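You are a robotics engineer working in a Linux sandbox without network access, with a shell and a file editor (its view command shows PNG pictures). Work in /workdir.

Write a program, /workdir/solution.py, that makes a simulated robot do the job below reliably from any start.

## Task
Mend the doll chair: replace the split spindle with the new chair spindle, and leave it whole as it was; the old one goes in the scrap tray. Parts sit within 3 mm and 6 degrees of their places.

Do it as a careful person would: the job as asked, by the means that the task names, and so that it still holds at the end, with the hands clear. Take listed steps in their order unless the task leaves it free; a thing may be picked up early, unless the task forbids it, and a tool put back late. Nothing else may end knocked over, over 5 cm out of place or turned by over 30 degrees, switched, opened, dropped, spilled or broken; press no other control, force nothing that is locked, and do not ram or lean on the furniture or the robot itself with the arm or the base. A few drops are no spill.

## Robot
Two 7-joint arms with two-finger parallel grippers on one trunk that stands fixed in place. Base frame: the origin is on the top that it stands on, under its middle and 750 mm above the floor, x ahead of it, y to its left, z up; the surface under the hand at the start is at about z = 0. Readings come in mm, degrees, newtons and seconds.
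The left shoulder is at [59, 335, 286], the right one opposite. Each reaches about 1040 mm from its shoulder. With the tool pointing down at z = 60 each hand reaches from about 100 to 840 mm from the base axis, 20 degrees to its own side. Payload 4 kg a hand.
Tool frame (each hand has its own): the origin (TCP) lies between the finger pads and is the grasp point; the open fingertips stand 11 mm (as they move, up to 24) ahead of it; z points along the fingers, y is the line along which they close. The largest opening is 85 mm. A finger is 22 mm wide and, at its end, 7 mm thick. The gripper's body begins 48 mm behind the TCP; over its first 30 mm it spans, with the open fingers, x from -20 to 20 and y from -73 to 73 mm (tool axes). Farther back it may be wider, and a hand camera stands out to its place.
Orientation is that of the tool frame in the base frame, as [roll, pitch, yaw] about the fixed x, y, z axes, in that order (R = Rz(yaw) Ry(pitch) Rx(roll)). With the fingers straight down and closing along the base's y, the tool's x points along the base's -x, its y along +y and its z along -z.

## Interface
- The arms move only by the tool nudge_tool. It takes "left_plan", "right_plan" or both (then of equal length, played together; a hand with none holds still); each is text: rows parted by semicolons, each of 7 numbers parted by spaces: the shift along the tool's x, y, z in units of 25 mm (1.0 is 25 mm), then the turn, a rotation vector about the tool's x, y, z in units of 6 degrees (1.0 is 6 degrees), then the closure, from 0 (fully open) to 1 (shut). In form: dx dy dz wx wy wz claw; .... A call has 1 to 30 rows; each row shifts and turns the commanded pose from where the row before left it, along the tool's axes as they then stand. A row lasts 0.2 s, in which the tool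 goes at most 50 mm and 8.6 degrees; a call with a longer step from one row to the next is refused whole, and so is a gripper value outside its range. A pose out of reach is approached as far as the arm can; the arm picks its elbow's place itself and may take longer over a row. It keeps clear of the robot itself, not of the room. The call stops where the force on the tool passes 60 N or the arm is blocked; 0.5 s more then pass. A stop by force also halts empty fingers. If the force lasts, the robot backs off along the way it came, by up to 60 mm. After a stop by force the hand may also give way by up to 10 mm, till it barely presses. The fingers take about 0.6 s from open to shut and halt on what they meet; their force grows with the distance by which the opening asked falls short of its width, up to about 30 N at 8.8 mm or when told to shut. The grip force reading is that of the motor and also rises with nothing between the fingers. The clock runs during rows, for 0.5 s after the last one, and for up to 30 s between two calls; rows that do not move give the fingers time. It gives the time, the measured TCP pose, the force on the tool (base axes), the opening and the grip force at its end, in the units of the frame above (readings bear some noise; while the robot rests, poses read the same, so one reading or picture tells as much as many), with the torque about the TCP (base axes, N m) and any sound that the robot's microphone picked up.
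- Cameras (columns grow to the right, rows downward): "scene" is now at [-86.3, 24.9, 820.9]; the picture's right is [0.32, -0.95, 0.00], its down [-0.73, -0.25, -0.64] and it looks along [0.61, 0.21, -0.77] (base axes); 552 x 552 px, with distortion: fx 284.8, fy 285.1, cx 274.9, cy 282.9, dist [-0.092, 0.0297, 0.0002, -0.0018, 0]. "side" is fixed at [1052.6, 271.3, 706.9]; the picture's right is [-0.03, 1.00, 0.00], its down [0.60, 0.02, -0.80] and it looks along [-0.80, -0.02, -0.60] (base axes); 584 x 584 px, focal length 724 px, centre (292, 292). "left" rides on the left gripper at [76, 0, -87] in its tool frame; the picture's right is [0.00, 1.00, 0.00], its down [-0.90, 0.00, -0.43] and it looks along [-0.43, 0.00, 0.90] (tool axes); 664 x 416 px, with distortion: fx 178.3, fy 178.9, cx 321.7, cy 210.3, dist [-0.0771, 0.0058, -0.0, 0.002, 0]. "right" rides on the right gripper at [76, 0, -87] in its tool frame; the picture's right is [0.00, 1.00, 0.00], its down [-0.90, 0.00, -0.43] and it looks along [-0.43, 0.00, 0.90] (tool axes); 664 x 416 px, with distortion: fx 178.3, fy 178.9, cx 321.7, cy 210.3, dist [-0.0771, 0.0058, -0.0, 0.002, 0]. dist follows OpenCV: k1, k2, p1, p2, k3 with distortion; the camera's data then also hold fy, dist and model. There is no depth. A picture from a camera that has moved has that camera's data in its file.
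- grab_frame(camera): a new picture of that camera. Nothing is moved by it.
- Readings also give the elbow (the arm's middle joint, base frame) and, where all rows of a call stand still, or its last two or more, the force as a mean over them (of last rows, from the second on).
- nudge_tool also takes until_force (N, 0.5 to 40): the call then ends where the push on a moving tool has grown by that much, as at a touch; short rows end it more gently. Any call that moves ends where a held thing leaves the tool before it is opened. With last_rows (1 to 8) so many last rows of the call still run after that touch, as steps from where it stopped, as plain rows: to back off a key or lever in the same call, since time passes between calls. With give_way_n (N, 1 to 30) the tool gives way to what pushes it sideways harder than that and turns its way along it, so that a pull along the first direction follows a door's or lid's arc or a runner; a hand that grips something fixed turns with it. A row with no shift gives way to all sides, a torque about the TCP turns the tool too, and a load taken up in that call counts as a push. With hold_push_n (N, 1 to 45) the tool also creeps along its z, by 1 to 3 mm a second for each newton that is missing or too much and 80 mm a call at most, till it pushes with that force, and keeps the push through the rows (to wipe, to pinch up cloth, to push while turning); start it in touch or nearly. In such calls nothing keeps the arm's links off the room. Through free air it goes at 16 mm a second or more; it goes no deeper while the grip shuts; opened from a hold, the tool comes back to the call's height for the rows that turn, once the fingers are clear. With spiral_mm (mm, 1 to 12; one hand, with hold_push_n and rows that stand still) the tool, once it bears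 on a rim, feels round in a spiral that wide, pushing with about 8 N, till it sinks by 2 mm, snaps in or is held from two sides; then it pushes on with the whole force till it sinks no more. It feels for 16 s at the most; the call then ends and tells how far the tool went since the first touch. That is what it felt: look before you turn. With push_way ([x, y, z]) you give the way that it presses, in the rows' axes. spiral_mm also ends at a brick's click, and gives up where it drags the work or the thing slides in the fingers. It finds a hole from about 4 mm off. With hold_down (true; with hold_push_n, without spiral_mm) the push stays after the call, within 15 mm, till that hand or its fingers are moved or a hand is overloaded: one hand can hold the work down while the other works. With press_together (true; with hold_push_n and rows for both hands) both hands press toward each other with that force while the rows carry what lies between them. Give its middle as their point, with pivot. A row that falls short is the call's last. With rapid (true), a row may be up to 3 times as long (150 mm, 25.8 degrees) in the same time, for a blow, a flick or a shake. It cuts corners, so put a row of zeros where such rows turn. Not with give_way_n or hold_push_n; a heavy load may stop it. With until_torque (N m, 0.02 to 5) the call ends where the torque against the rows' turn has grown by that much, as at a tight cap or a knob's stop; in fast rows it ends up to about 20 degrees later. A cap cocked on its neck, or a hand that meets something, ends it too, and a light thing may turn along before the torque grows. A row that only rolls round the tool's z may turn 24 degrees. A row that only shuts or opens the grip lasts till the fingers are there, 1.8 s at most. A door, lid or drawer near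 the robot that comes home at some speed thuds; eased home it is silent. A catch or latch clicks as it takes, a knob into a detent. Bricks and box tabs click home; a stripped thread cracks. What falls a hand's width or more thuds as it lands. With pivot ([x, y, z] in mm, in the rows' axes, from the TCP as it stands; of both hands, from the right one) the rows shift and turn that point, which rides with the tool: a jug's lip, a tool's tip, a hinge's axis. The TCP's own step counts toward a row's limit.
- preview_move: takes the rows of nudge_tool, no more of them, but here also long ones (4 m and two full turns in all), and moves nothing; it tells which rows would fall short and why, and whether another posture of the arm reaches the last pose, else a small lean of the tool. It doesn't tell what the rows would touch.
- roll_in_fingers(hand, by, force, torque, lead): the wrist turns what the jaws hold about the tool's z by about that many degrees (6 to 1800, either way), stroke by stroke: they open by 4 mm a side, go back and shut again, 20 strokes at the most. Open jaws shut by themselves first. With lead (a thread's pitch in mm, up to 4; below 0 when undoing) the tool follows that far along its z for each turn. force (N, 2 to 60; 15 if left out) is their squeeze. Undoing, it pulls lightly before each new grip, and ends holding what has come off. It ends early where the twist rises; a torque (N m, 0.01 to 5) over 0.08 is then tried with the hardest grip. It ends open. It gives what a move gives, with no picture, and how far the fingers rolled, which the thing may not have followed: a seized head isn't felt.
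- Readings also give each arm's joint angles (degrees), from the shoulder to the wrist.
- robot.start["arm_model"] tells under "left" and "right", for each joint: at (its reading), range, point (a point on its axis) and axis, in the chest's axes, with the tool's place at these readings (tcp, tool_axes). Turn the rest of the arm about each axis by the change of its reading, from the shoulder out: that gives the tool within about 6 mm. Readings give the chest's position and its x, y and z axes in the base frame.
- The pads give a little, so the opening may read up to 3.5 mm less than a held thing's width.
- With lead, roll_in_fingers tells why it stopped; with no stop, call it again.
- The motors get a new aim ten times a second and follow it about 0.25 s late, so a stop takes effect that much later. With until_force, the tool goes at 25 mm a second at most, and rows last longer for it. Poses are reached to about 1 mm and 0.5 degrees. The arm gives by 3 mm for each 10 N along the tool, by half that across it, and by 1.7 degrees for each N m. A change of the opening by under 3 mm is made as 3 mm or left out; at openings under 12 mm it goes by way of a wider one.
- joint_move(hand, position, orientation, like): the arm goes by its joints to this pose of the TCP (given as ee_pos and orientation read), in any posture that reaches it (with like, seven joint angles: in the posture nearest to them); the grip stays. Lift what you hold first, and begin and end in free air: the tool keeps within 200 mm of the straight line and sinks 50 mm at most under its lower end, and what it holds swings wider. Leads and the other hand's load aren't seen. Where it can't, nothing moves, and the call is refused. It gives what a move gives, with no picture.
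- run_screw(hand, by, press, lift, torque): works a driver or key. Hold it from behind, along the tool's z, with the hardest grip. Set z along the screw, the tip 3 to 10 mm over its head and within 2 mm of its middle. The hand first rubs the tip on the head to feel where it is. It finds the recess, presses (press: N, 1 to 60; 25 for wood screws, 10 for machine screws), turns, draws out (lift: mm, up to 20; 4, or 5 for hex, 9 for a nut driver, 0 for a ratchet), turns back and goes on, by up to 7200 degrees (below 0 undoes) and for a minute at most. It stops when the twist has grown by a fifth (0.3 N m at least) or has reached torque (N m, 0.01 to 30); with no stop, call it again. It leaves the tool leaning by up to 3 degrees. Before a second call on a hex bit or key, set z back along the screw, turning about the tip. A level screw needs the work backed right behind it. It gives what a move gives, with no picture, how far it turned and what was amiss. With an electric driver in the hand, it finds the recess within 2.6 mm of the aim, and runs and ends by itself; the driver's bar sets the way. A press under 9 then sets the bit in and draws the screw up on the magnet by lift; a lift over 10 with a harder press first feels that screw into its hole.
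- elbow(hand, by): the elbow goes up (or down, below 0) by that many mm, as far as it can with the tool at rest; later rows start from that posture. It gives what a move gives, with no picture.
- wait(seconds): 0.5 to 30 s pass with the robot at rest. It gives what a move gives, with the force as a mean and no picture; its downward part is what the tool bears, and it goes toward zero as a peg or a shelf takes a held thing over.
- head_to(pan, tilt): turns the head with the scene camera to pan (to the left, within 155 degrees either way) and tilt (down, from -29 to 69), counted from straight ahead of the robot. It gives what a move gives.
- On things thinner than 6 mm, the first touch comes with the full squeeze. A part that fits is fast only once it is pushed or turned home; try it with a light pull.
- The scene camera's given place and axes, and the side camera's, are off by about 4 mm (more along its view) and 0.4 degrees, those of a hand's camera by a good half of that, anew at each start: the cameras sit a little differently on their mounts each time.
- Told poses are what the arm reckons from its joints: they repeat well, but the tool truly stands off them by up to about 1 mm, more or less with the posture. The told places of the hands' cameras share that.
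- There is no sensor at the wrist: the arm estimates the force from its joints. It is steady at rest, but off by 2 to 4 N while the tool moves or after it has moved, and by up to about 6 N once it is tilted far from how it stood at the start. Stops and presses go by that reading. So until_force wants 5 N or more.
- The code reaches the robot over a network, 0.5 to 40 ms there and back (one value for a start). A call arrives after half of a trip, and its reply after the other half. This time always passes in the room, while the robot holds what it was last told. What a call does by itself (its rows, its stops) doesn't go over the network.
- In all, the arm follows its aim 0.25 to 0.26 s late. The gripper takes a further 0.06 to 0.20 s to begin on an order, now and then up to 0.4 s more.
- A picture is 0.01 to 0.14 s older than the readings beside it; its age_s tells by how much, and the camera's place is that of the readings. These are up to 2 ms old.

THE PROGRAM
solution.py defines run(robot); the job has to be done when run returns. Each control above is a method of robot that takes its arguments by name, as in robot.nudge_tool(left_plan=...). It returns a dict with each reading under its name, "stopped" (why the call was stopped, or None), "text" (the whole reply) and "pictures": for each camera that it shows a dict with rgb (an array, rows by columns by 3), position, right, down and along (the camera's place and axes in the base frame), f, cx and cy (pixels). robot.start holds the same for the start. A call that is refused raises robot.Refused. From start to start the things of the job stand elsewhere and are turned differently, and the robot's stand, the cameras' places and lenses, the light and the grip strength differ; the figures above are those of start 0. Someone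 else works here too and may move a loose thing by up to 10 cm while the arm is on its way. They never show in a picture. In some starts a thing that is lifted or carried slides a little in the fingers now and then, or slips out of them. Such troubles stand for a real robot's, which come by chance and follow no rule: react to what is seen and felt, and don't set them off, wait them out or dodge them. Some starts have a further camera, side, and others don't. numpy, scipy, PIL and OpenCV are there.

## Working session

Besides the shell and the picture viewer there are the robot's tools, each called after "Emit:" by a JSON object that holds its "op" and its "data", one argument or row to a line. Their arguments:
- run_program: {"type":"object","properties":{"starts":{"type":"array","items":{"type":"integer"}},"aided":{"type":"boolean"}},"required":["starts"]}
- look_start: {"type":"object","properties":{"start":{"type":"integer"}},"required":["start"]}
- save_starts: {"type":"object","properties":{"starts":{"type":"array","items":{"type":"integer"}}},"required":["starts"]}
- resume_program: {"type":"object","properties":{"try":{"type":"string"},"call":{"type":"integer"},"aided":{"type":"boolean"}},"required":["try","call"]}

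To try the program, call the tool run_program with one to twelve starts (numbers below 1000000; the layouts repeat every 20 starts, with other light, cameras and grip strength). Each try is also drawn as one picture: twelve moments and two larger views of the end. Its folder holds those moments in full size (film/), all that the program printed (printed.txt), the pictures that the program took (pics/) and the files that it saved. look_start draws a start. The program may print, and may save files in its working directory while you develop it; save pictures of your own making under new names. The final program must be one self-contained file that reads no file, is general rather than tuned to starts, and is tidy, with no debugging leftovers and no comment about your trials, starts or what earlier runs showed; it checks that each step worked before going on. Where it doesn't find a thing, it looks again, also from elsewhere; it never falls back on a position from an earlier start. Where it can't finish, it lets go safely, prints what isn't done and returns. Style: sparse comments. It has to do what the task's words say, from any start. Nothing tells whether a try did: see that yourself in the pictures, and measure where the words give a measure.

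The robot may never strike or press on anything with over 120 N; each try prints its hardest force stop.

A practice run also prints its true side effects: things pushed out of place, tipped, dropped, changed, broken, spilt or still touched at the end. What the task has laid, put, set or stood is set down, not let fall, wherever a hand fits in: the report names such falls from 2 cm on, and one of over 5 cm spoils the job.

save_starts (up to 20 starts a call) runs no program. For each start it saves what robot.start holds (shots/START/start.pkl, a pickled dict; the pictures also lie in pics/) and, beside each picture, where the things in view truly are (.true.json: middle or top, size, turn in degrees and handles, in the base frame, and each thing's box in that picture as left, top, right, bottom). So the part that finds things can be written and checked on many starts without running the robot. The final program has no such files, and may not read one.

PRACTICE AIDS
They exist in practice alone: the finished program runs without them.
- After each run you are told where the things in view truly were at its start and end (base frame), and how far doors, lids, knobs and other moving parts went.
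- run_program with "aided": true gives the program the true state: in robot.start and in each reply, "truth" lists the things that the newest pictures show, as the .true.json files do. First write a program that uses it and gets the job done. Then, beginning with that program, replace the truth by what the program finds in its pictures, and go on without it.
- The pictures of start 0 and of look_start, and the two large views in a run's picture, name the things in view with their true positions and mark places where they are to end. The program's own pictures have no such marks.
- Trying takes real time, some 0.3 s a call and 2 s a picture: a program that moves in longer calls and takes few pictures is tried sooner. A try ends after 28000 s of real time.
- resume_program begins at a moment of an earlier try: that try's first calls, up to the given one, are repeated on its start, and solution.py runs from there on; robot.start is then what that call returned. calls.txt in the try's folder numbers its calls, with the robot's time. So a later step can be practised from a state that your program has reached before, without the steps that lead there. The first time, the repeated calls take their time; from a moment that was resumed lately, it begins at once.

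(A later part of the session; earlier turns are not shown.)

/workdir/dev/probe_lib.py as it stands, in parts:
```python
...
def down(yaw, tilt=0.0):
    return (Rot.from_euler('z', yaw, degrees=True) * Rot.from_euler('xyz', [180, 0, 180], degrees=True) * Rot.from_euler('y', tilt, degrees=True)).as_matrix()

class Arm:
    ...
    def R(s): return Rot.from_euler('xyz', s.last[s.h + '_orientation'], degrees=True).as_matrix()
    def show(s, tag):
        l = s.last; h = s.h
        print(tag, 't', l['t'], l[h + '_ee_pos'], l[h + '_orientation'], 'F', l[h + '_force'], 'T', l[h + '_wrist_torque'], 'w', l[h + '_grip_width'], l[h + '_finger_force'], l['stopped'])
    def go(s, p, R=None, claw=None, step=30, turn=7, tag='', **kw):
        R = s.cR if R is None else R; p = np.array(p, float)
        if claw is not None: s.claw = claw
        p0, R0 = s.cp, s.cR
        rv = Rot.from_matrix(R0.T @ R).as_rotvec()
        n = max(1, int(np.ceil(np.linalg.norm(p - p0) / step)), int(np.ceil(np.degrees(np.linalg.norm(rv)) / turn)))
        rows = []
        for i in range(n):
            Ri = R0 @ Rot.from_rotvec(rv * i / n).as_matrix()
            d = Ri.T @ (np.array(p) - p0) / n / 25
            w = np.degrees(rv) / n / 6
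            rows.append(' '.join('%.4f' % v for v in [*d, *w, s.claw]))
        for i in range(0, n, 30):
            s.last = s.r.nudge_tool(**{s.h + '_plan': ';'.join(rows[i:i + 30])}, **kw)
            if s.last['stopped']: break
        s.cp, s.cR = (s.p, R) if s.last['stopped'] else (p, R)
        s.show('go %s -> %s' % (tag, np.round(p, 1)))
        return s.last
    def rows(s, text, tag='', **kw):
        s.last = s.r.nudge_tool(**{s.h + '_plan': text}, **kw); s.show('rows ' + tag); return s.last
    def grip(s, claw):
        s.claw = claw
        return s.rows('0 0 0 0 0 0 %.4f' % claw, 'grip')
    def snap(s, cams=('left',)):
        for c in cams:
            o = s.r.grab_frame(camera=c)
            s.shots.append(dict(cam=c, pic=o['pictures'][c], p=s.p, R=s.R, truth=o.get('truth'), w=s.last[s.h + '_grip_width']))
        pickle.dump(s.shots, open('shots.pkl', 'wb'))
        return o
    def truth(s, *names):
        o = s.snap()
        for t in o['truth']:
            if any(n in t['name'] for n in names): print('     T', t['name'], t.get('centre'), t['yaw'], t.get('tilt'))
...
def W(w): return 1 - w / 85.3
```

Emit:
{"op": "resume_program", "data": {
  "try": "003_start0",
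  "call": 18,
  "aided": true
}}

```text
start 0: the program ran to its end; ended at 125 s after 123 calls; force stops 0; side effects: none; picture: runs/007_start0/film.png
truly, at the start (base frame, mm): doll chair middle [594.0, 217.0, 122.0], turned 54.0 degrees; chair spindle middle [536.0, 223.0, 154.0], turned 54.0 degrees; chair spindle middle [571.0, 433.0, 71.0], turned 63.0 degrees; chair spindle middle [572.0, 271.0, 154.0], turned 54.0 degrees; crest rail middle [554.0, 247.0, 218.0], turned 54.0 degrees; walnut finial middle [518.0, 199.0, 243.0], turned 54.0 degrees; walnut finial middle [590.0, 295.0, 243.0], turned 54.0 degrees; split spindle middle [554.0, 247.0, 154.0], turned 54.0 degrees; chair scrap top [459.0, 346.0, 5.0], turned 130.0 degrees; oil bottle middle [407.0, -25.0, 45.0], turned 45.0 degrees; scrap tray middle [459.0, 346.0, 15.0], turned 130.0 degrees; wax brush middle [353.0, -80.0, 20.0], turned 45.0 degrees; spindle holder middle [571.0, 433.0, 10.0], turned 63.0 degrees; oak gift tray middle [213.0, 53.0, 15.0], turned 45.0 degrees
truly, at the end (base frame, mm): doll chair middle [612.0, 257.0, 122.0], turned 41.0 degrees; chair spindle middle [556.0, 276.0, 154.0], turned 44.0 degrees; chair spindle middle [571.0, 433.0, 71.0], turned 63.0 degrees; chair spindle middle [602.0, 315.0, 154.0], turned 31.0 degrees; crest rail middle [579.0, 295.0, 218.0], turned 41.0 degrees; walnut finial middle [534.0, 256.0, 243.0], turned 41.0 degrees; walnut finial middle [624.0, 334.0, 243.0], turned 47.0 degrees; split spindle middle [579.0, 295.0, 154.0], turned 39.0 degrees; chair scrap top [459.0, 346.0, 5.0], turned 130.0 degrees; spindle holder middle [571.0, 433.0, 10.0], turned 63.0 degrees; scrap tray middle [459.0, 346.0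, 15.0], turned 130.0 degrees; oil bottle middle [407.0, -25.0, 45.0], turned 45.0 degrees; wax brush middle [353.0, -80.0, 20.0], turned 45.0 degrees; oak gift tray middle [213.0, 53.0, 15.0], turned 45.0 degrees
A grip 30.0 finial [590.0, 295.0, 248.0] 2 rail [554.0, 248.0, 221.0] chair tilt 2 53.0 [2.0, 2.3, 0.0] [0.7, 0.8, -3.5] [179.8, 0.1, 53.2] stuck
A grip 29.9 finial [596.0, 300.0, 248.0] 2 rail [559.0, 254.0, 221.0] chair tilt 2 52.0 [0.9, 0.9, 0.6] [0.0, -0.6, -4.3] [-180.0, -0.2, 53.3] stuck
A light grip 17.7 finial [599.0, 305.0, 247.0] 2 rail [561.0, 259.0, 221.0] chair tilt 2 51.0 [0.1, 0.2, 0.1] [0.3, -0.5, -2.7] [-180.0, -0.2, 53.4] stuck
A high grip 30.2 finial [601.0, 305.0, 248.0] 2 rail [562.0, 259.0, 221.0] chair tilt 2 50.0 [0.2, 1.2, 0.4] [0.4, -0.7, -3.1] [-180.0, -0.2, 53.4] stuck
A push grip 29.8 finial [601.0, 305.0, 248.0] 2 rail [563.0, 260.0, 221.0] chair tilt 2 49.0 [1.0, 1.7, 1.2] [0.5, -0.8, -3.7] [179.8, 0.0, 53.4] stuck
A fast grip 30.1 finial [608.0, 312.0, 248.0] 2 rail [568.0, 268.0, 221.0] chair tilt 2 48.0 [1.7, 1.0, 0.2] [-0.6, 2.0, -2.4] [179.9, -0.3, 53.1] stuck
A x+ grip 30.0 finial [614.0, 317.0, 248.0] 2 rail [573.0, 274.0, 221.0] chair tilt 2 47.0 [2.3, 0.9, 0.8] [1.3, -0.4, -3.8] [179.9, 0.0, 53.2] stuck
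A x- grip 29.9 finial [619.0, 324.0, 247.0] 2 rail [578.0, 281.0, 221.0] chair tilt 2 46.0 [-0.1, -0.2, 1.9] [-0.5, 0.5, -2.6] [179.9, -0.1, 53.4] stuck
C grip 30.4 finial [624.0, 329.0, 249.0] 2 rail [581.0, 288.0, 222.0] chair tilt 2 45.0 [1.4, 1.2, 0.4] [1.7, 1.1, -2.9] [179.6, -0.1, 98.1] stuck
B grip 29.8 finial [624.0, 330.0, 247.0] 1 rail [581.0, 289.0, 221.0] chair tilt 1 45.0 [1.0, 1.1, 1.5] [-0.1, 0.0, -3.2] [179.5, 0.1, 143.2] stuck
B grip 29.6 finial [624.0, 331.0, 247.0] 1 rail [581.0, 290.0, 221.0] chair tilt 2 44.0 [0.7, 0.8, 1.3] [1.4, -0.3, -3.0] [179.6, 0.3, 143.3] stuck
B light grip 17.3 finial [624.0, 331.0, 248.0] 2 rail [581.0, 290.0, 222.0] chair tilt 2 44.0 [1.8, 0.9, 1.4] [1.8, 0.0, -3.4] [179.8, 0.2, 143.3] stuck
B high grip 30.0 finial [624.0, 332.0, 248.0] 2 rail [580.0, 290.0, 222.0] chair tilt 2 44.0 [1.2, 2.6, 0.8] [1.4, 0.1, -3.3] [179.9, 0.2, 143.3] stuck
B push grip 30.0 finial [624.0, 332.0, 248.0] 2 rail [580.0, 292.0, 222.0] chair tilt 2 43.0 [1.4, 2.2, 0.5] [0.1, -0.1, -3.7] [179.7, 0.2, 143.3] stuck
B fast grip 29.5 finial [624.0, 335.0, 248.0] 2 rail [579.0, 296.0, 222.0] chair tilt 2 42.0 [2.2, -0.3, 1.4] [2.3, 1.2, -4.3] [179.7, 0.0, 143.3] stuck
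```

```bash
cd /workdir/dev && cat > p4.py <<'E'
def run(robot):
    a = Arm(robot); b = Arm(robot, 'right')
    c = np.array([554., 247, 0]); yaw = 53.5
    u = np.array([np.cos(np.radians(yaw)), np.sin(np.radians(yaw)), 0]); v = np.array([-u[1], u[0], 0]); Z = np.array([0, 0, 1.])
    def tr(names=('doll chair', 'walnut finial', 'crest rail')):
        o = robot.grab_frame(camera='side')
        print('    ', [(t['name'][:6], t['centre'], t['yaw'], t['tilt']) for t in o['truth'] if t['name'] in names])
    Rb = down(65, 40); print(Rb)
    q = c - 85 * v + 103 * Z - 24 * Rb[:, 2]
    b.go(q + 250 * Z - 60 * v, Rb, claw=1); print(b.last['right_joint angles'])
    b.go(q + 40 * Z); b.go(q + 12 * Z, step=10)
    b.go(q - 5 * Z, step=2, until_force=6)
    b.rows('0 0 0 0 0 0 1;' * 5 + '0 0 0 0 0 0 1', hold_push_n=20, hold_down=True, push_way=list(Rb.T @ -Z)); print(b.last['text'][-300:])
    tr()
    R = down(yaw - 180)
    a.go(c + 330 * Z, down(yaw - 90)); a.go(c + 330 * Z, R)
    f = c + 60 * u
    a.go(f + 290 * Z, R, claw=W(35)); a.go(f + 258 * Z, step=10); a.grip(1.0)
    for i in range(12):
        a.rows('0 0 -0.06 0 0 0 1; 0 0 0 0 0 0 1; 0 0 0 0 0 0 1; 0 0 0 0 0 0 1'); print('   R', a.last['right_force'], a.last['right_ee_pos'])
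    tr()
    for i in range(16):
        a.rows('0 0 0.06 0 0 0 1; 0 0 0 0 0 0 1; 0 0 0 0 0 0 1; 0 0 0 0 0 0 1'); print('   R', a.last['right_force'], a.last['text'].split('head pan')[1][22:])
    tr()
E
cat probe_lib.py p4.py > ../solution.py
```

```text
(no output)
```

Emit:
{"op": "run_program", "data": {
  "starts": [0],
  "aided": true
}}

```text
start 0: the program ran to its end; ended at 58 s after 41 calls; force stops 0; side effects: chair crest is still touched; chair finial1 is still touched; picture: runs/008_start0/film.png
truly, at the start (base frame, mm): doll chair middle [594.0, 217.0, 122.0], turned 54.0 degrees; chair spindle middle [536.0, 223.0, 154.0], turned 54.0 degrees; chair spindle middle [571.0, 433.0, 71.0], turned 63.0 degrees; chair spindle middle [572.0, 271.0, 154.0], turned 54.0 degrees; crest rail middle [554.0, 247.0, 218.0], turned 54.0 degrees; walnut finial middle [518.0, 199.0, 243.0], turned 54.0 degrees; walnut finial middle [590.0, 295.0, 243.0], turned 54.0 degrees; split spindle middle [554.0, 247.0, 154.0], turned 54.0 degrees; chair scrap top [459.0, 346.0, 5.0], turned 130.0 degrees; oil bottle middle [407.0, -25.0, 45.0], turned 45.0 degrees; scrap tray middle [459.0, 346.0, 15.0], turned 130.0 degrees; wax brush middle [353.0, -80.0, 20.0], turned 45.0 degrees; spindle holder middle [571.0, 433.0, 10.0], turned 63.0 degrees; oak gift tray middle [213.0, 53.0, 15.0], turned 45.0 degrees
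truly, at the end (base frame, mm): doll chair middle [602.0, 233.0, 127.0], turned 50.0 degrees; chair spindle middle [543.0, 240.0, 157.0], turned 50.0 degrees; chair spindle middle [571.0, 433.0, 71.0], turned 63.0 degrees; chair spindle middle [581.0, 286.0, 162.0], turned 50.0 degrees; crest rail middle [558.0, 259.0, 223.0], turned 50.0 degrees; walnut finial middle [518.0, 211.0, 243.0], turned 50.0 degrees; walnut finial middle [595.0, 302.0, 254.0], turned 49.0 degrees; split spindle middle [562.0, 263.0, 159.0], turned 50.0 degrees; chair scrap top [459.0, 346.0, 5.0], turned 130.0 degrees; oil bottle middle [407.0, -25.0, 45.0], turned 45.0 degrees; spindle holder middle [571.0, 433.0, 10.0], turned 63.0 degrees; scrap tray middle [459.0, 346.0, 15.0], turned 130.0 degrees; wax brush middle [353.0, -80.0, 20.0], turned 45.0 degrees; oak gift tray middle [213.0, 53.0, 15.0], turned 45.0 degrees; beeswax tin middle [293.0, -140.0, 15.0], turned 45.0 degrees
131.0], 49.0, 8), ('crest ', [553.0, 253.0, 227.0], 49.0, 8), ('walnut', [512.0, 205.0, 243.0], 49.0, 8), ('walnut', [589.0, 295.0, 260.0], 51.0, 8)]
rows  t 38.8 [589.7, 294.3, 273.8] [179.9, 0.1, 53.6] F [0.2, 1.2, -2.6] T [0.01, -0.14, 0.14] w 20.7 29.9 None
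   R [-1.2, 0.1, 0.8] 
rows  t 40.1 [590.1, 295.0, 273.5] [-180.0, 0.0, 53.6] F [0.1, 2.3, 1.4] T [0.05, -0.15, 0.09] w 20.7 29.7 None
   R [-1.1, 0.1, 0.8] 
rows  t 41.4 [590.4, 295.8, 273.1] [179.9, 0.0, 53.6] F [0.2, 2.5, 3.0] T [0.09, -0.17, 0.11] w 20.7 30.1 None
   R [-1.2, 0.1, 0.8] 
rows  t 42.7 [590.4, 295.9, 273.0] [179.9, -0.1, 53.7] F [0.3, 2.9, 4.9] T [0.15, -0.21, 0.15] w 20.7 29.6 None
   R [-1.1, 0.1, 0.8] 
rows  t 44.0 [590.8, 296.3, 272.4] [179.8, -0.2, 53.7] F [0.9, 3.6, 6.4] T [0.03, -0.17, 0.09] w 20.7 29.6 None
   R [-1.1, 0.1, 0.8] 
rows  t 45.4 [590.6, 296.3, 272.4] [179.7, -0.3, 53.7] F [2.1, 3.9, 8.2] T [-0.04, -0.15, 0.08] w 20.7 30.4 None
   R [-1.1, 0.2, 0.8] 
rows  t 46.6 [591.2, 297.3, 271.9] [179.6, -0.4, 53.8] F [3.5, 4.7, 10.1] T [-0.03, -0.08, 0.17] w 20.7 30.0 None
   R [-1.1, 0.1, 0.9] 
rows  t 48.0 [591.6, 297.8, 271.4] [179.7, -0.5, 53.8] F [3.8, 5.2, 11.5] T [0.08, 0.0, 0.12] w 20.7 29.9 None
   R [-1.1, 0.1, 0.8] 
rows  t 49.2 [592.1, 298.5, 270.8] [179.5, -0.7, 53.9] F [4.3, 6.3, 13.3] T [-0.02, 0.02, 0.14] w 20.7 30.2 None
   R [-1.1, 0.2, 0.9] 
rows  t 50.5 [592.4, 298.8, 270.4] [179.5, -0.7, 53.9] F [3.6, 6.3, 14.2] T [0.03, -0.05, 0.11] w 20.7 29.9 None
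   R [-1.1, 0.1, 0.8] 
rows  t 51.9 [592.5, 299.3, 269.2] [179.5, -0.8, 53.9] F [3.5, 6.6, 14.6] T [0.11, -0.14, 0.07] w 20.7 30.2 None
   R [-1.1, 0.2, 0.8] 
rows  t 53.1 [592.7, 299.5, 267.9] [179.5, -0.8, 53.9] F [3.8, 6.2, 14.4] T [0.14, -0.13, 0.04] w 20.7 30.0 None
   R [-1.0, 0.2, 0.9] 
rows  t 54.5 [592.6, 299.4, 266.9] [179.5, -1.0, 54.0] F [2.9, 6.8, 14.0] T [0.2, -0.23, 0.11] w 20.7 29.7 None
   R [-1.1, 0.1, 0.8] 
rows  t 55.8 [592.8, 299.5, 266.3] [179.4, -0.9, 54.0] F [3.5, 7.0, 14.4] T [0.22, -0.05, 0.07] w 20.7 30.1 None
   R [-1.1, 0.2, 0.9] 
rows  t 57.1 [593.1, 299.8, 265.8] [179.4, -1.0, 54.0] F [4.1, 7.0, 15.3] T [0.24, -0.02, 0.07] w 20.7 29.2 None
   R [-1.1, 0.2, 1.0] 
rows  t 58.4 [593.4, 300.4, 265.2] [179.4, -1.1, 54.0] F [4.2, 8.1, 16.4] T [0.22, -0.04, 0.11] w 20.7 30.1 None
   R [-1.0, 0.1, 0.9] 
     [('doll c', [602.0, 233.0, 127.0], 50.0, 5), ('crest ', [558.0, 259.0, 223.0], 50.0, 5), ('walnut', [518.0, 211.0, 243.0], 50.0, 5), ('walnut', [595.0, 302.0, 254.0], 49.0, 6)]
```

```bash
cd /workdir; cat runs/008*/printed.txt | cut -c1-260 | sed 's/ T \[[^]]*\]//' | head -50
```

```text
[[-3.23744371e-01 -9.06307787e-01 -2.71653782e-01]
 [-6.94272044e-01  4.22618262e-01 -5.82563416e-01]
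 [ 6.42787610e-01  1.66533454e-16 -7.66044443e-01]]
go  -> [677.1 174.7 371.4] t 1.0 [421.4, 43.5, 424.9] [-177.0, -5.5, -170.8] F [-1.1, 1.6, 0.1] w 0.0 24.1 None
[45.3, 38.4, 0.0, 29.8, -0.9, 118.0, 143.6]
go  -> [628.8 210.4 161.4] t 3.2 [528.2, 106.4, 273.5] [-177.1, -5.4, -170.8] F [-0.9, 0.6, 1.4] w 0.0 24.2 None
go  -> [628.8 210.4 133.4] t 5.1 [542.6, 108.6, 249.9] [-177.1, -5.0, -170.8] F [-0.8, -0.8, 0.6] w 0.0 24.0 None
go  -> [628.8 210.4 116.4] t 9.9 [550.7, 107.6, 237.7] [-177.6, -5.1, -170.7] F [-0.8, 0.8, -0.7] w 0.0 24.4 None
rows  t 10.6 [550.8, 107.6, 237.6] [-177.5, -5.0, -170.7] F [-1.1, 0.2, 0.9] w 0.0 24.0 None
as far as the arm can: row 1 (row 1: joint 4 at its end (1 is at the shoulder); short by 0.0 mm and 0.0 degrees)
right joints allow a turn about the tool's z of: [0.0, 0.0]
chest position: [-0.1, 0.1, 285.8]
chest axes: [[1.0, 0.0, 0.0], [0.0, 1.0, 0.0], [0.0, 0.0, 1.0]]
head pan, tilt: [18.7, 50.1]
     [('doll c', [594.0, 217.0, 122.0], 54.0, 0), ('crest ', [554.0, 247.0, 218.0], 54.0, 0), ('walnut', [518.0, 199.0, 243.0], 54.0, 0), ('walnut', [590.0, 295.0, 243.0], 54.0, 0)]
go  -> [554. 247. 330.] t 14.1 [553.6, 246.9, 330.2] [179.9, -0.2, 143.4] F [1.4, 1.6, -0.4] w 85.3 0.0 None
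go  -> [554. 247. 330.] t 17.2 [553.7, 247.2, 330.2] [-179.8, -0.1, 53.7] F [1.3, 2.6, -0.4] w 85.3 0.1 None
go  -> [589.7 295.2 290. ] t 19.5 [589.6, 294.8, 290.1] [179.8, 0.1, 53.6] F [0.5, -0.2, 1.3] w 34.3 0.0 None
go  -> [589.7 295.2 258. ] t 20.8 [589.7, 294.8, 257.8] [179.9, 0.1, 53.6] F [1.1, 1.8, 0.2] w 34.3 0.1 None
rows grip t 21.9 [589.8, 295.1, 257.8] [179.9, 0.1, 53.6] F [2.1, 3.0, 1.1] w 20.7 29.8 None
rows  t 23.2 [589.5, 294.7, 258.1] [179.9, 0.1, 53.6] F [1.2, 1.6, -1.7] w 20.7 30.1 None
   R [-1.1, 0.2, 0.9] [550.8, 107.6, 237.6]
rows  t 24.5 [589.4, 294.6, 260.2] [-180.0, 0.0, 53.6] F [1.1, 2.5, -3.4] w 20.7 30.1 None
   R [-1.2, 0.2, 0.9] [550.8, 107.6, 237.6]
rows  t 25.8 [589.2, 294.8, 261.2] [-180.0, 0.0, 53.6] F [0.4, 1.9, -3.4] w 20.7 29.5 None
   R [-1.2, 0.2, 0.8] [550.8, 107.6, 237.6]
rows  t 27.1 [589.2, 294.9, 263.3] [-180.0, 0.0, 53.6] F [0.6, 1.4, -3.4] w 20.7 29.8 None
   R [-1.1, 0.2, 0.9] [550.8, 107.6, 237.6]
rows  t 28.4 [589.3, 294.7, 264.3] [-180.0, 0.0, 53.6] F [0.9, 1.1, -3.9] w 20.7 30.2 None
   R [-1.1, 0.1, 0.9] [550.8, 107.6, 237.6]
rows  t 29.7 [589.8, 295.3, 266.8] [-180.0, 0.0, 53.6] F [0.6, 1.8, -1.8] w 20.7 29.4 None
   R [-1.2, 0.1, 0.9] [550.8, 107.6, 237.6]
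rows  t 31.0 [589.6, 295.0, 267.4] [-180.0, 0.0, 53.6] F [0.3, 0.4, -4.0] w 20.7 29.4 None
   R [-1.1, 0.1, 0.9] [550.8, 107.6, 237.6]
rows  t 32.3 [589.2, 295.2, 269.1] [-180.0, 0.0, 53.6] F [0.7, -0.4, -2.9] w 20.7 29.6 None
   R [-1.1, 0.1, 0.9] [550.8, 107.6, 237.6]
rows  t 33.6 [589.4, 295.1, 269.7] [-180.0, 0.0, 53.6] F [1.3, -1.0, -3.4] w 20.7 29.5 None
   R [-1.1, 0.1, 0.9] [550.8, 107.6, 237.6]
rows  t 34.9 [589.3, 295.2, 272.2] [-180.0, 0.0, 53.6] F [1.2, -2.3, -3.6] w 20.7 29.7 None
   R [-1.1, 0.2, 0.9] [550.8, 107.6, 237.6]
rows  t 36.2 [589.2, 295.2, 273.2] [-180.0, -0.1, 53.6] F [0.7, -2.4, -3.7] w 20.7 29.7 None
   R [-1.1, 0.1, 0.9] [550.8, 107.6, 237.6]
rows  t 37.5 [589.4, 295.2, 275.3] [-179.9, -0.1, 53.6] F [0.0, -0.7, -3.7] w 20.7 29.6 None
   R [-1.0, 0.2, 0.8] [550.8, 107.6, 237.6]
     [('doll c', [599.0, 232.0, 131.0], 49.0, 8), ('crest ', [553.0, 253.0, 227.0], 49.0, 8), ('walnut', [512.0, 205.0, 243.0], 49.0, 8), ('walnut', [589.0, 295.0, 260.0], 51.0, 8)]
rows  t 38.8 [589.7, 294.3, 273.8] [179.9, 0.1, 53.6] F [0.2, 1.2, -2.6] w 20.7 29.9 None
   R [-1.2, 0.1, 0.8] 
rows  t 40.1 [590.1, 295.0, 273.5] [-180.0, 0.0, 53.6] F [0.1, 2.3, 1.4] w 20.7 29.7 None
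   R [-1.1, 0.1, 0.8] 
rows  t 41.4 [590.4, 295.8, 273.1] [179.9, 0.0, 53.6] F [0.2, 2.5, 3.0] w 20.7 30.1 None
```

```bash
cd /workdir/dev && cat > p4.py <<'E'
def run(robot):
    a = Arm(robot); b = Arm(robot, 'right')
    c = np.array([554., 247, 0]); yaw = 53.5
    u = np.array([np.cos(np.radians(yaw)), np.sin(np.radians(yaw)), 0]); v = np.array([-u[1], u[0], 0]); Z = np.array([0, 0, 1.])
    def tr(names=('doll chair', 'walnut finial', 'crest rail')):
        o = robot.grab_frame(camera='side')
        print('    ', [(t['name'][:6], t['centre'], t['yaw'], t['tilt']) for t in o['truth'] if t['name'] in names])
    b.go([400, 0, 380], down(90)); b.go([400, 0, 380], down(170)); 
    Rb = down(65 + 180, 45)
    q = c - 85 * v + 103 * Z - 24 * Rb[:, 2]
    b.go(q + 200 * Z - 60 * v, Rb, claw=1); print(b.last['right_joint angles'])
    b.go(q + 40 * Z); b.go(q + 12 * Z, step=10)
    b.go(q - 5 * Z, step=2, until_force=6)
    b.rows('0 0 0 0 0 0 1;' * 5 + '0 0 0 0 0 0 1', hold_push_n=20, hold_down=True, push_way=list(Rb.T @ -Z)); print(b.last['text'][-400:])
    tr()
    R = down(yaw - 180)
    a.go(c + 330 * Z, down(yaw - 90)); a.go(c + 330 * Z, R)
    f = c + 60 * u
    a.go(f + 290 * Z, R, claw=W(35)); a.go(f + 258 * Z, step=10); a.grip(1.0)
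    a.show = lambda t: print(a.last['left_ee_pos'], a.last['left_force'], a.last['right_force'], a.last['right_ee_pos'], a.last['stopped'], a.last['text'].split('head pan')[1][22:])
    for i in range(12):
        a.rows('0 0 -0.06 0 0 0 1; 0 0 0 0 0 0 1; 0 0 0 0 0 0 1; 0 0 0 0 0 0 1')
    tr()
    for i in range(16):
        a.rows('0 0 0.06 0 0 0 1; 0 0 0 0 0 0 1; 0 0 0 0 0 0 1; 0 0 0 0 0 0 1')
    tr()
E
cat probe_lib.py p4.py > ../solution.py
```

```text
(no output)
```

Emit:
{"op": "run_program", "data": {
  "starts": [0],
  "aided": true
}}

```text
start 0: the program ran to its end; ended at 58 s after 43 calls; force stops 0; side effects: chair finial1 is still touched; picture: runs/009_start0/film.png
truly, at the start (base frame, mm): doll chair middle [594.0, 217.0, 122.0], turned 54.0 degrees; chair spindle middle [536.0, 223.0, 154.0], turned 54.0 degrees; chair spindle middle [571.0, 433.0, 71.0], turned 63.0 degrees; chair spindle middle [572.0, 271.0, 154.0], turned 54.0 degrees; crest rail middle [554.0, 247.0, 218.0], turned 54.0 degrees; walnut finial middle [518.0, 199.0, 243.0], turned 54.0 degrees; walnut finial middle [590.0, 295.0, 243.0], turned 54.0 degrees; split spindle middle [554.0, 247.0, 154.0], turned 54.0 degrees; chair scrap top [459.0, 346.0, 5.0], turned 130.0 degrees; oil bottle middle [407.0, -25.0, 45.0], turned 45.0 degrees; scrap tray middle [459.0, 346.0, 15.0], turned 130.0 degrees; wax brush middle [353.0, -80.0, 20.0], turned 45.0 degrees; spindle holder middle [571.0, 433.0, 10.0], turned 63.0 degrees; oak gift tray middle [213.0, 53.0, 15.0], turned 45.0 degrees
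truly, at the end (base frame, mm): doll chair middle [595.0, 218.0, 122.0], turned 54.0 degrees; chair spindle middle [537.0, 223.0, 154.0], turned 54.0 degrees; chair spindle middle [571.0, 433.0, 71.0], turned 63.0 degrees; chair spindle middle [572.0, 271.0, 154.0], turned 54.0 degrees; crest rail middle [555.0, 247.0, 218.0], turned 54.0 degrees; walnut finial middle [520.0, 198.0, 243.0], turned 54.0 degrees; walnut finial middle [590.0, 296.0, 243.0], turned 59.0 degrees; split spindle middle [555.0, 247.0, 154.0], turned 54.0 degrees; chair scrap top [459.0, 346.0, 5.0], turned 130.0 degrees; oil bottle middle [407.0, -25.0, 45.0], turned 45.0 degrees; spindle holder middle [571.0, 433.0, 10.0], turned 63.0 degrees; scrap tray middle [459.0, 346.0, 15.0], turned 130.0 degrees; wax brush middle [353.0, -80.0, 20.0], turned 45.0 degrees; oak gift tray middle [213.0, 53.0, 15.0], turned 45.0 degrees; beeswax tin middle [293.0, -140.0, 15.0], turned 45.0 degrees
6] [0.3, -0.3, 0.9] [437.2, 115.7, 252.6] None 
[589.6, 295.1, 262.9] [0.7, 0.0, -3.4] [0.3, -0.3, 1.0] [437.2, 115.7, 252.6] None 
[589.2, 294.9, 264.4] [1.1, 0.0, -4.0] [0.3, -0.3, 1.0] [437.2, 115.7, 252.6] None 
[589.3, 295.4, 266.5] [0.6, 2.3, -1.9] [0.3, -0.3, 0.9] [437.2, 115.7, 252.6] None 
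[589.3, 295.3, 267.2] [0.7, 0.6, -3.6] [0.4, -0.4, 0.9] [437.2, 115.7, 252.6] None 
[589.4, 295.3, 269.2] [1.0, -0.4, -2.8] [0.4, -0.3, 0.9] [437.2, 115.7, 252.6] None 
[589.4, 295.3, 270.1] [1.4, -0.3, -2.7] [0.4, -0.4, 0.8] [437.2, 115.7, 252.6] None 
[589.4, 295.5, 271.8] [1.8, -0.8, -3.7] [0.4, -0.3, 0.9] [437.2, 115.7, 252.6] None 
[589.6, 294.8, 273.8] [1.0, 1.7, -1.8] [0.4, -0.3, 0.9] [437.2, 115.7, 252.6] None 
[589.8, 294.7, 274.6] [1.2, 0.2, -2.5] [0.3, -0.3, 0.9] [437.2, 115.7, 252.6] None 
     [('doll c', [600.0, 230.0, 130.0], 52.0, 7), ('crest ', [554.0, 250.0, 227.0], 52.0, 7), ('walnut', [516.0, 200.0, 244.0], 52.0, 7), ('walnut', [589.0, 294.0, 259.0], 57.0, 7)]
[589.7, 295.0, 274.4] [1.5, 1.3, 0.4] [0.3, -0.3, 0.8] [437.2, 115.7, 252.7] None 
[589.5, 295.8, 273.9] [1.6, 2.0, 2.6] [0.4, -0.3, 0.9] [437.2, 115.7, 252.7] None 
[590.0, 296.0, 273.7] [1.2, 2.7, 4.0] [0.4, -0.3, 0.8] [437.2, 115.7, 252.7] None 
[589.4, 294.8, 270.4] [1.2, 1.4, 0.0] [0.4, -0.3, 0.8] [437.2, 115.7, 252.7] None 
[590.1, 296.0, 269.7] [2.7, 3.0, 4.0] [0.4, -0.3, 0.8] [437.2, 115.7, 252.7] None 
[590.1, 296.1, 269.6] [2.5, 3.8, 6.3] [0.3, -0.3, 0.9] [437.2, 115.7, 252.7] None 
[590.5, 296.8, 269.3] [2.6, 4.3, 7.9] [0.4, -0.3, 0.8] [437.2, 115.7, 252.7] None 
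[590.9, 297.5, 268.5] [3.3, 5.3, 8.6] [0.4, -0.3, 0.8] [437.2, 115.7, 252.7] None 
[591.2, 296.9, 267.2] [3.6, 5.2, 8.0] [0.4, -0.3, 0.9] [437.2, 115.7, 252.7] None 
[590.7, 297.2, 264.9] [2.8, 3.9, 6.1] [0.4, -0.3, 0.9] [437.2, 115.7, 252.7] None 
[590.4, 296.9, 263.1] [2.7, 3.0, 6.0] [0.4, -0.4, 0.8] [437.2, 115.7, 252.7] None 
[590.7, 296.9, 261.5] [2.2, 3.4, 6.3] [0.4, -0.3, 0.8] [437.2, 115.7, 252.7] None 
[589.5, 295.9, 257.7] [3.5, 4.1, 3.7] [0.4, -0.3, 0.9] [437.2, 115.7, 252.7] None 
[589.6, 295.8, 257.8] [1.3, 4.8, 6.8] [0.4, -0.3, 0.9] [437.2, 115.7, 252.7] None 
[589.5, 295.8, 257.8] [0.9, 4.9, 8.5] [0.4, -0.3, 0.9] [437.2, 115.7, 252.7] None 
[589.5, 295.7, 257.8] [0.2, 4.9, 11.5] [0.4, -0.2, 1.0] [437.1, 115.7, 252.8] None 
     [('doll c', [595.0, 218.0, 122.0], 54.0, 0), ('crest ', [555.0, 247.0, 218.0], 54.0, 0), ('walnut', [520.0, 198.0, 243.0], 54.0, 0), ('walnut', [590.0, 296.0, 243.0], 59.0, 0)]
```

```bash
cd /workdir; cat runs/009*/printed.txt | cut -c1-260 | sed 's/ T \[[^]]*\]//' | head -24
```

```text
go  -> [400.   0. 380.] t 3.6 [397.6, 1.2, 383.6] [-180.0, 0.1, -97.3] F [-0.7, 0.6, 0.1] w 85.3 0.0 None
go  -> [400.   0. 380.] t 4.3 [396.6, 1.2, 382.7] [-179.7, 0.2, -96.5] F [-1.1, -1.0, 0.3] w 85.3 0.0 None
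go  -> [663.4 145.4 320. ] t 5.5 [396.7, 0.5, 381.7] [-179.7, 0.3, -96.5] F [-1.0, -0.7, -0.1] w 0.0 24.1 None
[11.3, 53.2, -105.7, 64.2, 60.3, 116.9, 175.6]
go  -> [615.2 181.1 160. ] t 6.8 [429.6, 48.1, 320.3] [-179.5, 0.3, -96.5] F [-0.8, 1.1, 0.0] w 0.0 24.2 None
go  -> [615.2 181.1 132. ] t 7.9 [432.3, 68.3, 300.6] [-179.5, 0.3, -96.5] F [-0.4, -0.2, 0.7] w 0.0 24.5 None
go  -> [615.2 181.1 115. ] t 10.2 [433.6, 79.7, 288.8] [-179.4, 0.3, -96.5] F [-0.6, -0.3, 0.6] w 0.0 24.8 None
rows  t 11.9 [437.2, 104.9, 263.4] [-179.4, 0.3, -96.5] F [0.4, 1.0, 0.2] w 0.0 24.3 None
ll pressing with: 20
right_wrist_torque: [-0.21, 0.04, 0.19]
right_grip_width: 0.0
right_finger_force: 24.3
right_joint angles: [24.2, 69.0, -105.2, 58.0, 79.7, 113.1, 176.5]
right_elbow: [422.0, -182.0, 442.1]
right joints allow a turn about the tool's z of: [360.0, 0.0]
chest position: [-0.1, 0.1, 285.8]
chest axes: [[1.0, 0.0, 0.0], [0.0, 1.0, 0.0], [0.0, 0.0, 1.0]]
head pan, tilt: [18.7, 50.1]
     [('doll c', [594.0, 217.0, 122.0], 54.0, 0), ('crest ', [554.0, 247.0, 218.0], 54.0, 0), ('walnut', [518.0, 199.0, 243.0], 54.0, 0), ('walnut', [590.0, 295.0, 243.0], 54.0, 0)]
go  -> [554. 247. 330.] t 14.8 [553.7, 246.0, 329.4] [-180.0, 0.1, 143.4] F [-0.2, 1.1, 0.7] w 85.3 0.0 None
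go  -> [554. 247. 330.] t 17.9 [553.9, 247.1, 329.2] [-179.9, 0.0, 53.6] F [0.6, 0.3, -0.1] w 85.3 0.0 None
go  -> [589.7 295.2 290. ] t 19.5 [589.5, 295.2, 289.8] [-179.7, 0.0, 53.6] F [1.0, -0.5, -0.8] w 34.7 0.1 None
go  -> [589.7 295.2 258. ] t 20.8 [589.4, 295.0, 257.2] [-179.7, 0.0, 53.6] F [1.4, 1.9, 0.5] w 34.7 0.0 None
rows grip t 21.7 [589.5, 295.6, 258.1] [179.9, 0.2, 53.6] F [0.6, 0.2, -1.0] w 20.7 29.6 None
```

```bash
cd /workdir/dev && sed -i 's/b.go(\[400, 0, 380\], down(90)); b.go(\[400, 0, 380\], down(170)); /b.go([400, 0, 380], down(-60)); b.go([400, 0, 380], down(-115))/' p4.py && sed -i 's/^    tr()\n    R = down/XX/' p4.py && python3 - <<'E'
s=open('p4.py').read()
s=s.replace("    b.go(q + 40 * Z);","    assert np.linalg.norm(b.p - b.cp) < 5\n    b.go(q + 40 * Z);")
s=s.replace("q + 200 * Z - 60 * v","q + 160 * Z - 60 * v - 60 * u")
open('p4.py','w').write(s)
E
cat probe_lib.py p4.py > ../solution.py
```

```text
(no output)
```

Emit:
{"op": "run_program", "data": {
  "starts": [0],
  "aided": true
}}

```text
start 0: the program ran to its end; ended at 59 s after 43 calls; force stops 0; side effects: chair seat is still touched; chair finial1 is still touched; picture: runs/010_start0/film.png
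truly, at the start (base frame, mm): doll chair middle [594.0, 217.0, 122.0], turned 54.0 degrees; chair spindle middle [536.0, 223.0, 154.0], turned 54.0 degrees; chair spindle middle [571.0, 433.0, 71.0], turned 63.0 degrees; chair spindle middle [572.0, 271.0, 154.0], turned 54.0 degrees; crest rail middle [554.0, 247.0, 218.0], turned 54.0 degrees; walnut finial middle [518.0, 199.0, 243.0], turned 54.0 degrees; walnut finial middle [590.0, 295.0, 243.0], turned 54.0 degrees; split spindle middle [554.0, 247.0, 154.0], turned 54.0 degrees; chair scrap top [459.0, 346.0, 5.0], turned 130.0 degrees; oil bottle middle [407.0, -25.0, 45.0], turned 45.0 degrees; scrap tray middle [459.0, 346.0, 15.0], turned 130.0 degrees; wax brush middle [353.0, -80.0, 20.0], turned 45.0 degrees; spindle holder middle [571.0, 433.0, 10.0], turned 63.0 degrees; oak gift tray middle [213.0, 53.0, 15.0], turned 45.0 degrees
truly, at the end (base frame, mm): doll chair middle [595.0, 218.0, 121.0], turned 54.0 degrees; chair spindle middle [537.0, 224.0, 154.0], turned 54.0 degrees; chair spindle middle [571.0, 433.0, 71.0], turned 63.0 degrees; chair spindle middle [573.0, 272.0, 154.0], turned 54.0 degrees; crest rail middle [555.0, 248.0, 218.0], turned 54.0 degrees; walnut finial middle [520.0, 200.0, 243.0], turned 54.0 degrees; walnut finial middle [591.0, 296.0, 243.0], turned 54.0 degrees; split spindle middle [555.0, 248.0, 154.0], turned 54.0 degrees; chair scrap top [459.0, 346.0, 5.0], turned 130.0 degrees; scrap tray middle [459.0, 346.0, 15.0], turned 130.0 degrees; spindle holder middle [571.0, 433.0, 10.0], turned 63.0 degrees; oil bottle middle [407.0, -25.0, 45.0], turned 45.0 degrees; wax brush middle [353.0, -80.0, 20.0], turned 45.0 degrees; oak gift tray middle [213.0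, 53.0, 15.0], turned 45.0 degrees
 295.0, 263.9] [0.3, 0.3, 0.7] [-6.9, -5.5, 19.8] [617.0, 181.6, 127.0] None 
[589.2, 295.2, 265.3] [0.6, 1.2, 1.1] [-6.9, -5.5, 19.9] [617.0, 181.6, 127.0] None 
[589.1, 295.1, 267.3] [0.0, 1.5, 0.8] [-7.0, -5.7, 19.8] [617.0, 181.6, 127.0] None 
[589.0, 295.0, 268.5] [0.5, 0.5, 0.3] [-6.9, -5.5, 19.8] [617.0, 181.6, 127.0] None 
[589.0, 295.0, 269.8] [0.1, 0.2, -0.5] [-6.9, -5.6, 19.7] [617.0, 181.6, 127.0] None 
[589.4, 294.9, 272.0] [-0.1, 0.1, -1.0] [-6.9, -5.5, 19.7] [617.0, 181.6, 127.0] None 
[589.3, 295.1, 273.3] [0.2, 1.7, 0.1] [-6.9, -5.5, 19.8] [617.0, 181.6, 127.0] None 
[589.2, 295.0, 274.3] [0.8, 2.2, -0.1] [-6.9, -5.5, 19.7] [617.0, 181.6, 127.0] None 
[589.1, 294.9, 275.9] [1.4, 1.6, 0.2] [-6.9, -5.5, 19.8] [617.0, 181.6, 127.0] None 
     [('doll c', [595.0, 218.0, 121.0], 54.0, 0), ('crest ', [555.0, 248.0, 218.0], 54.0, 0), ('walnut', [519.0, 200.0, 243.0], 54.0, 0), ('walnut', [590.0, 296.0, 261.0], 54.0, 0)]
[589.2, 295.0, 274.9] [1.5, 1.7, -0.3] [-6.9, -5.5, 19.7] [617.0, 181.6, 127.0] None 
[588.9, 294.7, 273.1] [1.6, 1.7, 0.4] [-6.9, -5.6, 19.7] [617.0, 181.6, 127.0] None 
[589.4, 294.9, 271.4] [1.6, 0.6, 0.3] [-6.8, -5.5, 19.6] [617.0, 181.6, 127.0] None 
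[589.5, 294.9, 270.3] [1.1, 0.0, 0.9] [-6.8, -5.5, 19.7] [617.0, 181.6, 127.0] None 
[589.2, 294.9, 268.4] [1.6, -0.4, 1.2] [-6.8, -5.5, 19.7] [617.1, 181.7, 127.0] None 
[589.0, 294.5, 267.3] [1.5, 0.1, 0.9] [-6.9, -5.4, 19.7] [617.1, 181.7, 127.0] None 
[589.6, 295.0, 265.7] [2.6, 0.1, 0.3] [-6.9, -5.6, 19.7] [617.1, 181.7, 127.0] None 
[589.5, 294.9, 263.8] [0.9, 0.5, 0.4] [-6.8, -5.5, 19.7] [617.1, 181.7, 127.0] None 
[589.6, 294.8, 262.9] [1.1, 0.9, 0.8] [-6.9, -5.6, 19.7] [617.1, 181.7, 127.0] None 
[589.2, 294.8, 261.2] [1.4, 0.1, 0.6] [-6.8, -5.5, 19.7] [617.1, 181.7, 127.0] None 
[589.4, 295.0, 259.5] [1.5, 0.5, 0.4] [-6.7, -5.4, 19.7] [617.1, 181.7, 127.0] None 
[589.5, 295.0, 259.0] [1.4, 0.7, 2.3] [-6.7, -5.5, 19.7] [617.1, 181.7, 127.0] None 
[589.5, 295.0, 259.2] [0.8, 0.7, 5.6] [-6.7, -5.4, 19.7] [617.1, 181.7, 127.0] None 
[589.7, 294.9, 259.1] [0.6, 0.7, 7.1] [-6.7, -5.4, 19.7] [617.1, 181.7, 127.0] None 
[589.8, 295.0, 259.1] [0.1, 0.8, 8.6] [-6.7, -5.4, 19.6] [617.1, 181.7, 127.0] None 
[589.7, 295.3, 257.9] [-1.8, 1.6, 10.3] [-6.6, -5.3, 19.6] [617.1, 181.7, 127.0] None eard: snap
     [('doll c', [595.0, 218.0, 121.0], 54.0, 0), ('crest ', [555.0, 248.0, 218.0], 54.0, 0), ('walnut', [520.0, 200.0, 243.0], 54.0, 0), ('walnut', [591.0, 296.0, 243.0], 54.0, 0)]
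```

```bash
cd /workdir; cat runs/010*/printed.txt | cut -c1-200 | sed 's/ T \[[^]]*\]//' | head -28 | grep -v '^chest\|^head'
```

```text
go  -> [400.   0. 380.] t 2.4 [400.5, 0.3, 379.8] [-179.9, 0.2, 119.7] F [-0.2, 0.4, -0.1] w 85.3 0.0 None
go  -> [400.   0. 380.] t 4.5 [400.2, -0.2, 379.9] [179.8, -0.2, 64.9] F [-1.2, -0.9, 0.2] w 85.3 0.1 None
go  -> [627.7  97.1 280. ] t 6.8 [628.1, 97.9, 280.4] [179.8, -44.8, 65.4] F [-1.0, 1.5, -0.1] w 0.0 24.2 None
[29.3, 35.1, 6.3, 79.3, -51.6, 40.1, 73.3]
go  -> [615.2 181.1 160. ] t 8.2 [615.7, 181.5, 160.4] [179.7, -45.0, 65.3] F [-2.4, 0.9, -0.4] w 0.0 24.2 None
go  -> [615.2 181.1 132. ] t 9.3 [616.3, 180.6, 131.0] [179.9, -44.9, 65.2] F [-2.1, 0.7, -0.7] w 0.0 24.0 None
go  -> [615.2 181.1 115. ] t 11.1 [616.4, 180.8, 127.5] [179.7, -45.1, 65.4] F [-2.1, 0.0, 0.9] w 0.0 24.0 stopped in row 6 (right hand): the force on the tool changed by as muc
rows  t 12.8 [616.9, 181.2, 127.2] [179.3, -46.1, 65.8] F [-7.9, -6.5, 20.3] w 0.0 20.3 None
 20
right_wrist_torque: [-0.03, -0.19, -0.08]
right_grip_width: 0.0
right_finger_force: 20.3
right_joint angles: [28.0, 51.1, -10.4, 81.9, -64.8, 16.9, 92.1]
right_elbow: [351.0, -182.0, 550.8]
right joints allow a turn about the tool's z of: [270.0, -200.0]
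     [('doll c', [595.0, 218.0, 121.0], 54.0, 0), ('crest ', [554.0, 247.0, 218.0], 54.0, 0), ('walnut', [519.0, 199.0, 243.0], 54.0, 0), ('walnut', [590.0, 296.0, 243.0], 54.0, 0)]
go  -> [554. 247. 330.] t 15.6 [553.8, 246.3, 329.2] [180.0, 0.0, 143.4] F [0.4, 0.4, 0.5] w 85.3 0.0 None
go  -> [554. 247. 330.] t 18.8 [553.9, 246.9, 329.5] [179.9, 0.0, 53.4] F [2.6, -0.8, -0.1] w 85.3 0.2 None
go  -> [589.7 295.2 290. ] t 19.9 [589.4, 295.9, 289.9] [180.0, 0.1, 53.5] F [1.4, 0.0, 0.0] w 34.7 0.1 None
go  -> [589.7 295.2 258. ] t 21.2 [588.9, 294.7, 257.6] [180.0, 0.0, 53.5] F [0.2, -1.2, -0.6] w 34.7 0.0 None
rows grip t 22.3 [588.9, 294.7, 258.0] [180.0, -0.1, 53.5] F [0.5, -1.3, -0.1] w 20.7 30.1 None
[589.5, 295.2, 258.0] [-0.8, -1.1, -3.7] [-7.0, -5.7, 20.0] [616.9, 181.6, 127.0] None 
[589.5, 295.2, 261.5] [1.1, -0.1, 0.5] [-7.0, -5.5, 19.7] [617.0, 181.7, 127.0] None eard: pop
[589.5, 295.1, 262.7] [0.2, -0.2, 0.8] [-7.1, -5.6, 19.8] [617.0, 181.6, 127.0] None 
[589.3, 295.0, 263.9] [0.3, 0.3, 0.7] [-6.9, -5.5, 19.8] [617.0, 181.6, 127.0] None 
```

```bash
cd /workdir/dev && python3 - <<'E'
s=open('probe_lib.py').read()
i=s.index('    def show'); j=s.index('    def go')
s=s[:i]+'''    def show(s, tag):
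        l = s.last; h = s.h
        heard = [x for x in l['text'].split('\\n') if x.startswith('heard')]
        if not s.quiet or heard or l['stopped']: print(tag, l[h + '_ee_pos'], 'F', l[h + '_force'], 'w', l[h + '_grip_width'], (l['stopped'] or '')[:90], heard or '')
    quiet = False
'''+s[j:]
s=s.replace("s.show('go %s -> %s' % (tag, np.round(p, 1)))","s.show(tag)")
open('probe_lib.py','w').write(s)
E
cat > p5.py <<'E'
def run(robot):
    a = Arm(robot); a.claw = 1; a.quiet = True
    c = np.array([554., 247, 0]); yaw = 53.5
    u = np.array([np.cos(np.radians(yaw)), np.sin(np.radians(yaw)), 0]); v = np.array([-u[1], u[0], 0]); Z = np.array([0, 0, 1.])
    R = down(yaw - 180)
    spots = [np.array([330., 450, 0]), np.array([380., 500, 0])]
    for k, sg in enumerate((1, -1)):
        f = c + 60 * u * sg + [.5, .5, 0]
        if k:
            a.go(f + 300 * Z, R, claw=W(35)); a.snap()
            a.go(f + 258 * Z, step=10); a.grip(1.0)
            a.go(f + 270 * Z, step=3)
        a.go(f + 300 * Z, R, step=8); a.snap()
        a.go(spots[k] + 300 * Z); a.go(spots[k] + 45 * Z); a.snap()
        a.go(spots[k] + 26.5 * Z, step=5); a.grip(W(45))
        a.go(spots[k] + 70 * Z); a.truth('finial')
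        a.go(spots[k] + 300 * Z)
    a.go(c + 290 * Z); a.snap()
    a.go(c + 236 * Z, step=10); a.grip(1.0); a.snap(); a.quiet = False
    for z in (238, 240, 242, 250, 260, 270, 280, 300): a.go(c + z * Z, step=5)
    a.truth('rail', 'doll'); a.snap(('side',)); a.quiet = True
    s = np.array([300., 330, 0])
    a.go(s + 300 * Z); a.go(s + 50 * Z); a.go(s + 30.5 * Z, step=5); a.grip(W(45)); a.go(s + 90 * Z); a.truth('rail')
    a.go(s + 300 * Z)
    a.go(c + 290 * Z + 60 * v, down(yaw - 90)); a.snap(('left', 'side'))
    a.go(c + 290 * Z, R, claw=W(35)); a.snap()
    a.go(c + 210 * Z, step=10); a.snap(); a.quiet = False; a.grip(1.0); a.snap(('left', 'side'))
    for z in (212, 214, 216, 225, 240): a.go(c + z * Z, step=5)
    a.truth('spindle', 'doll'); a.snap(('side',))
    a.go(c + 300 * Z); a.snap(('left', 'side'))
    a.go(c + 380 * Z); a.snap(('left', 'side'))
E
cat probe_lib.py p5.py > ../solution.py; sed -n 24,27p ../runs/010_start0/calls.txt
```

```text
24 36.6 s nudge_tool
25 37.9 s nudge_tool
26 37.9 s grab_frame
27 39.2 s nudge_tool
```

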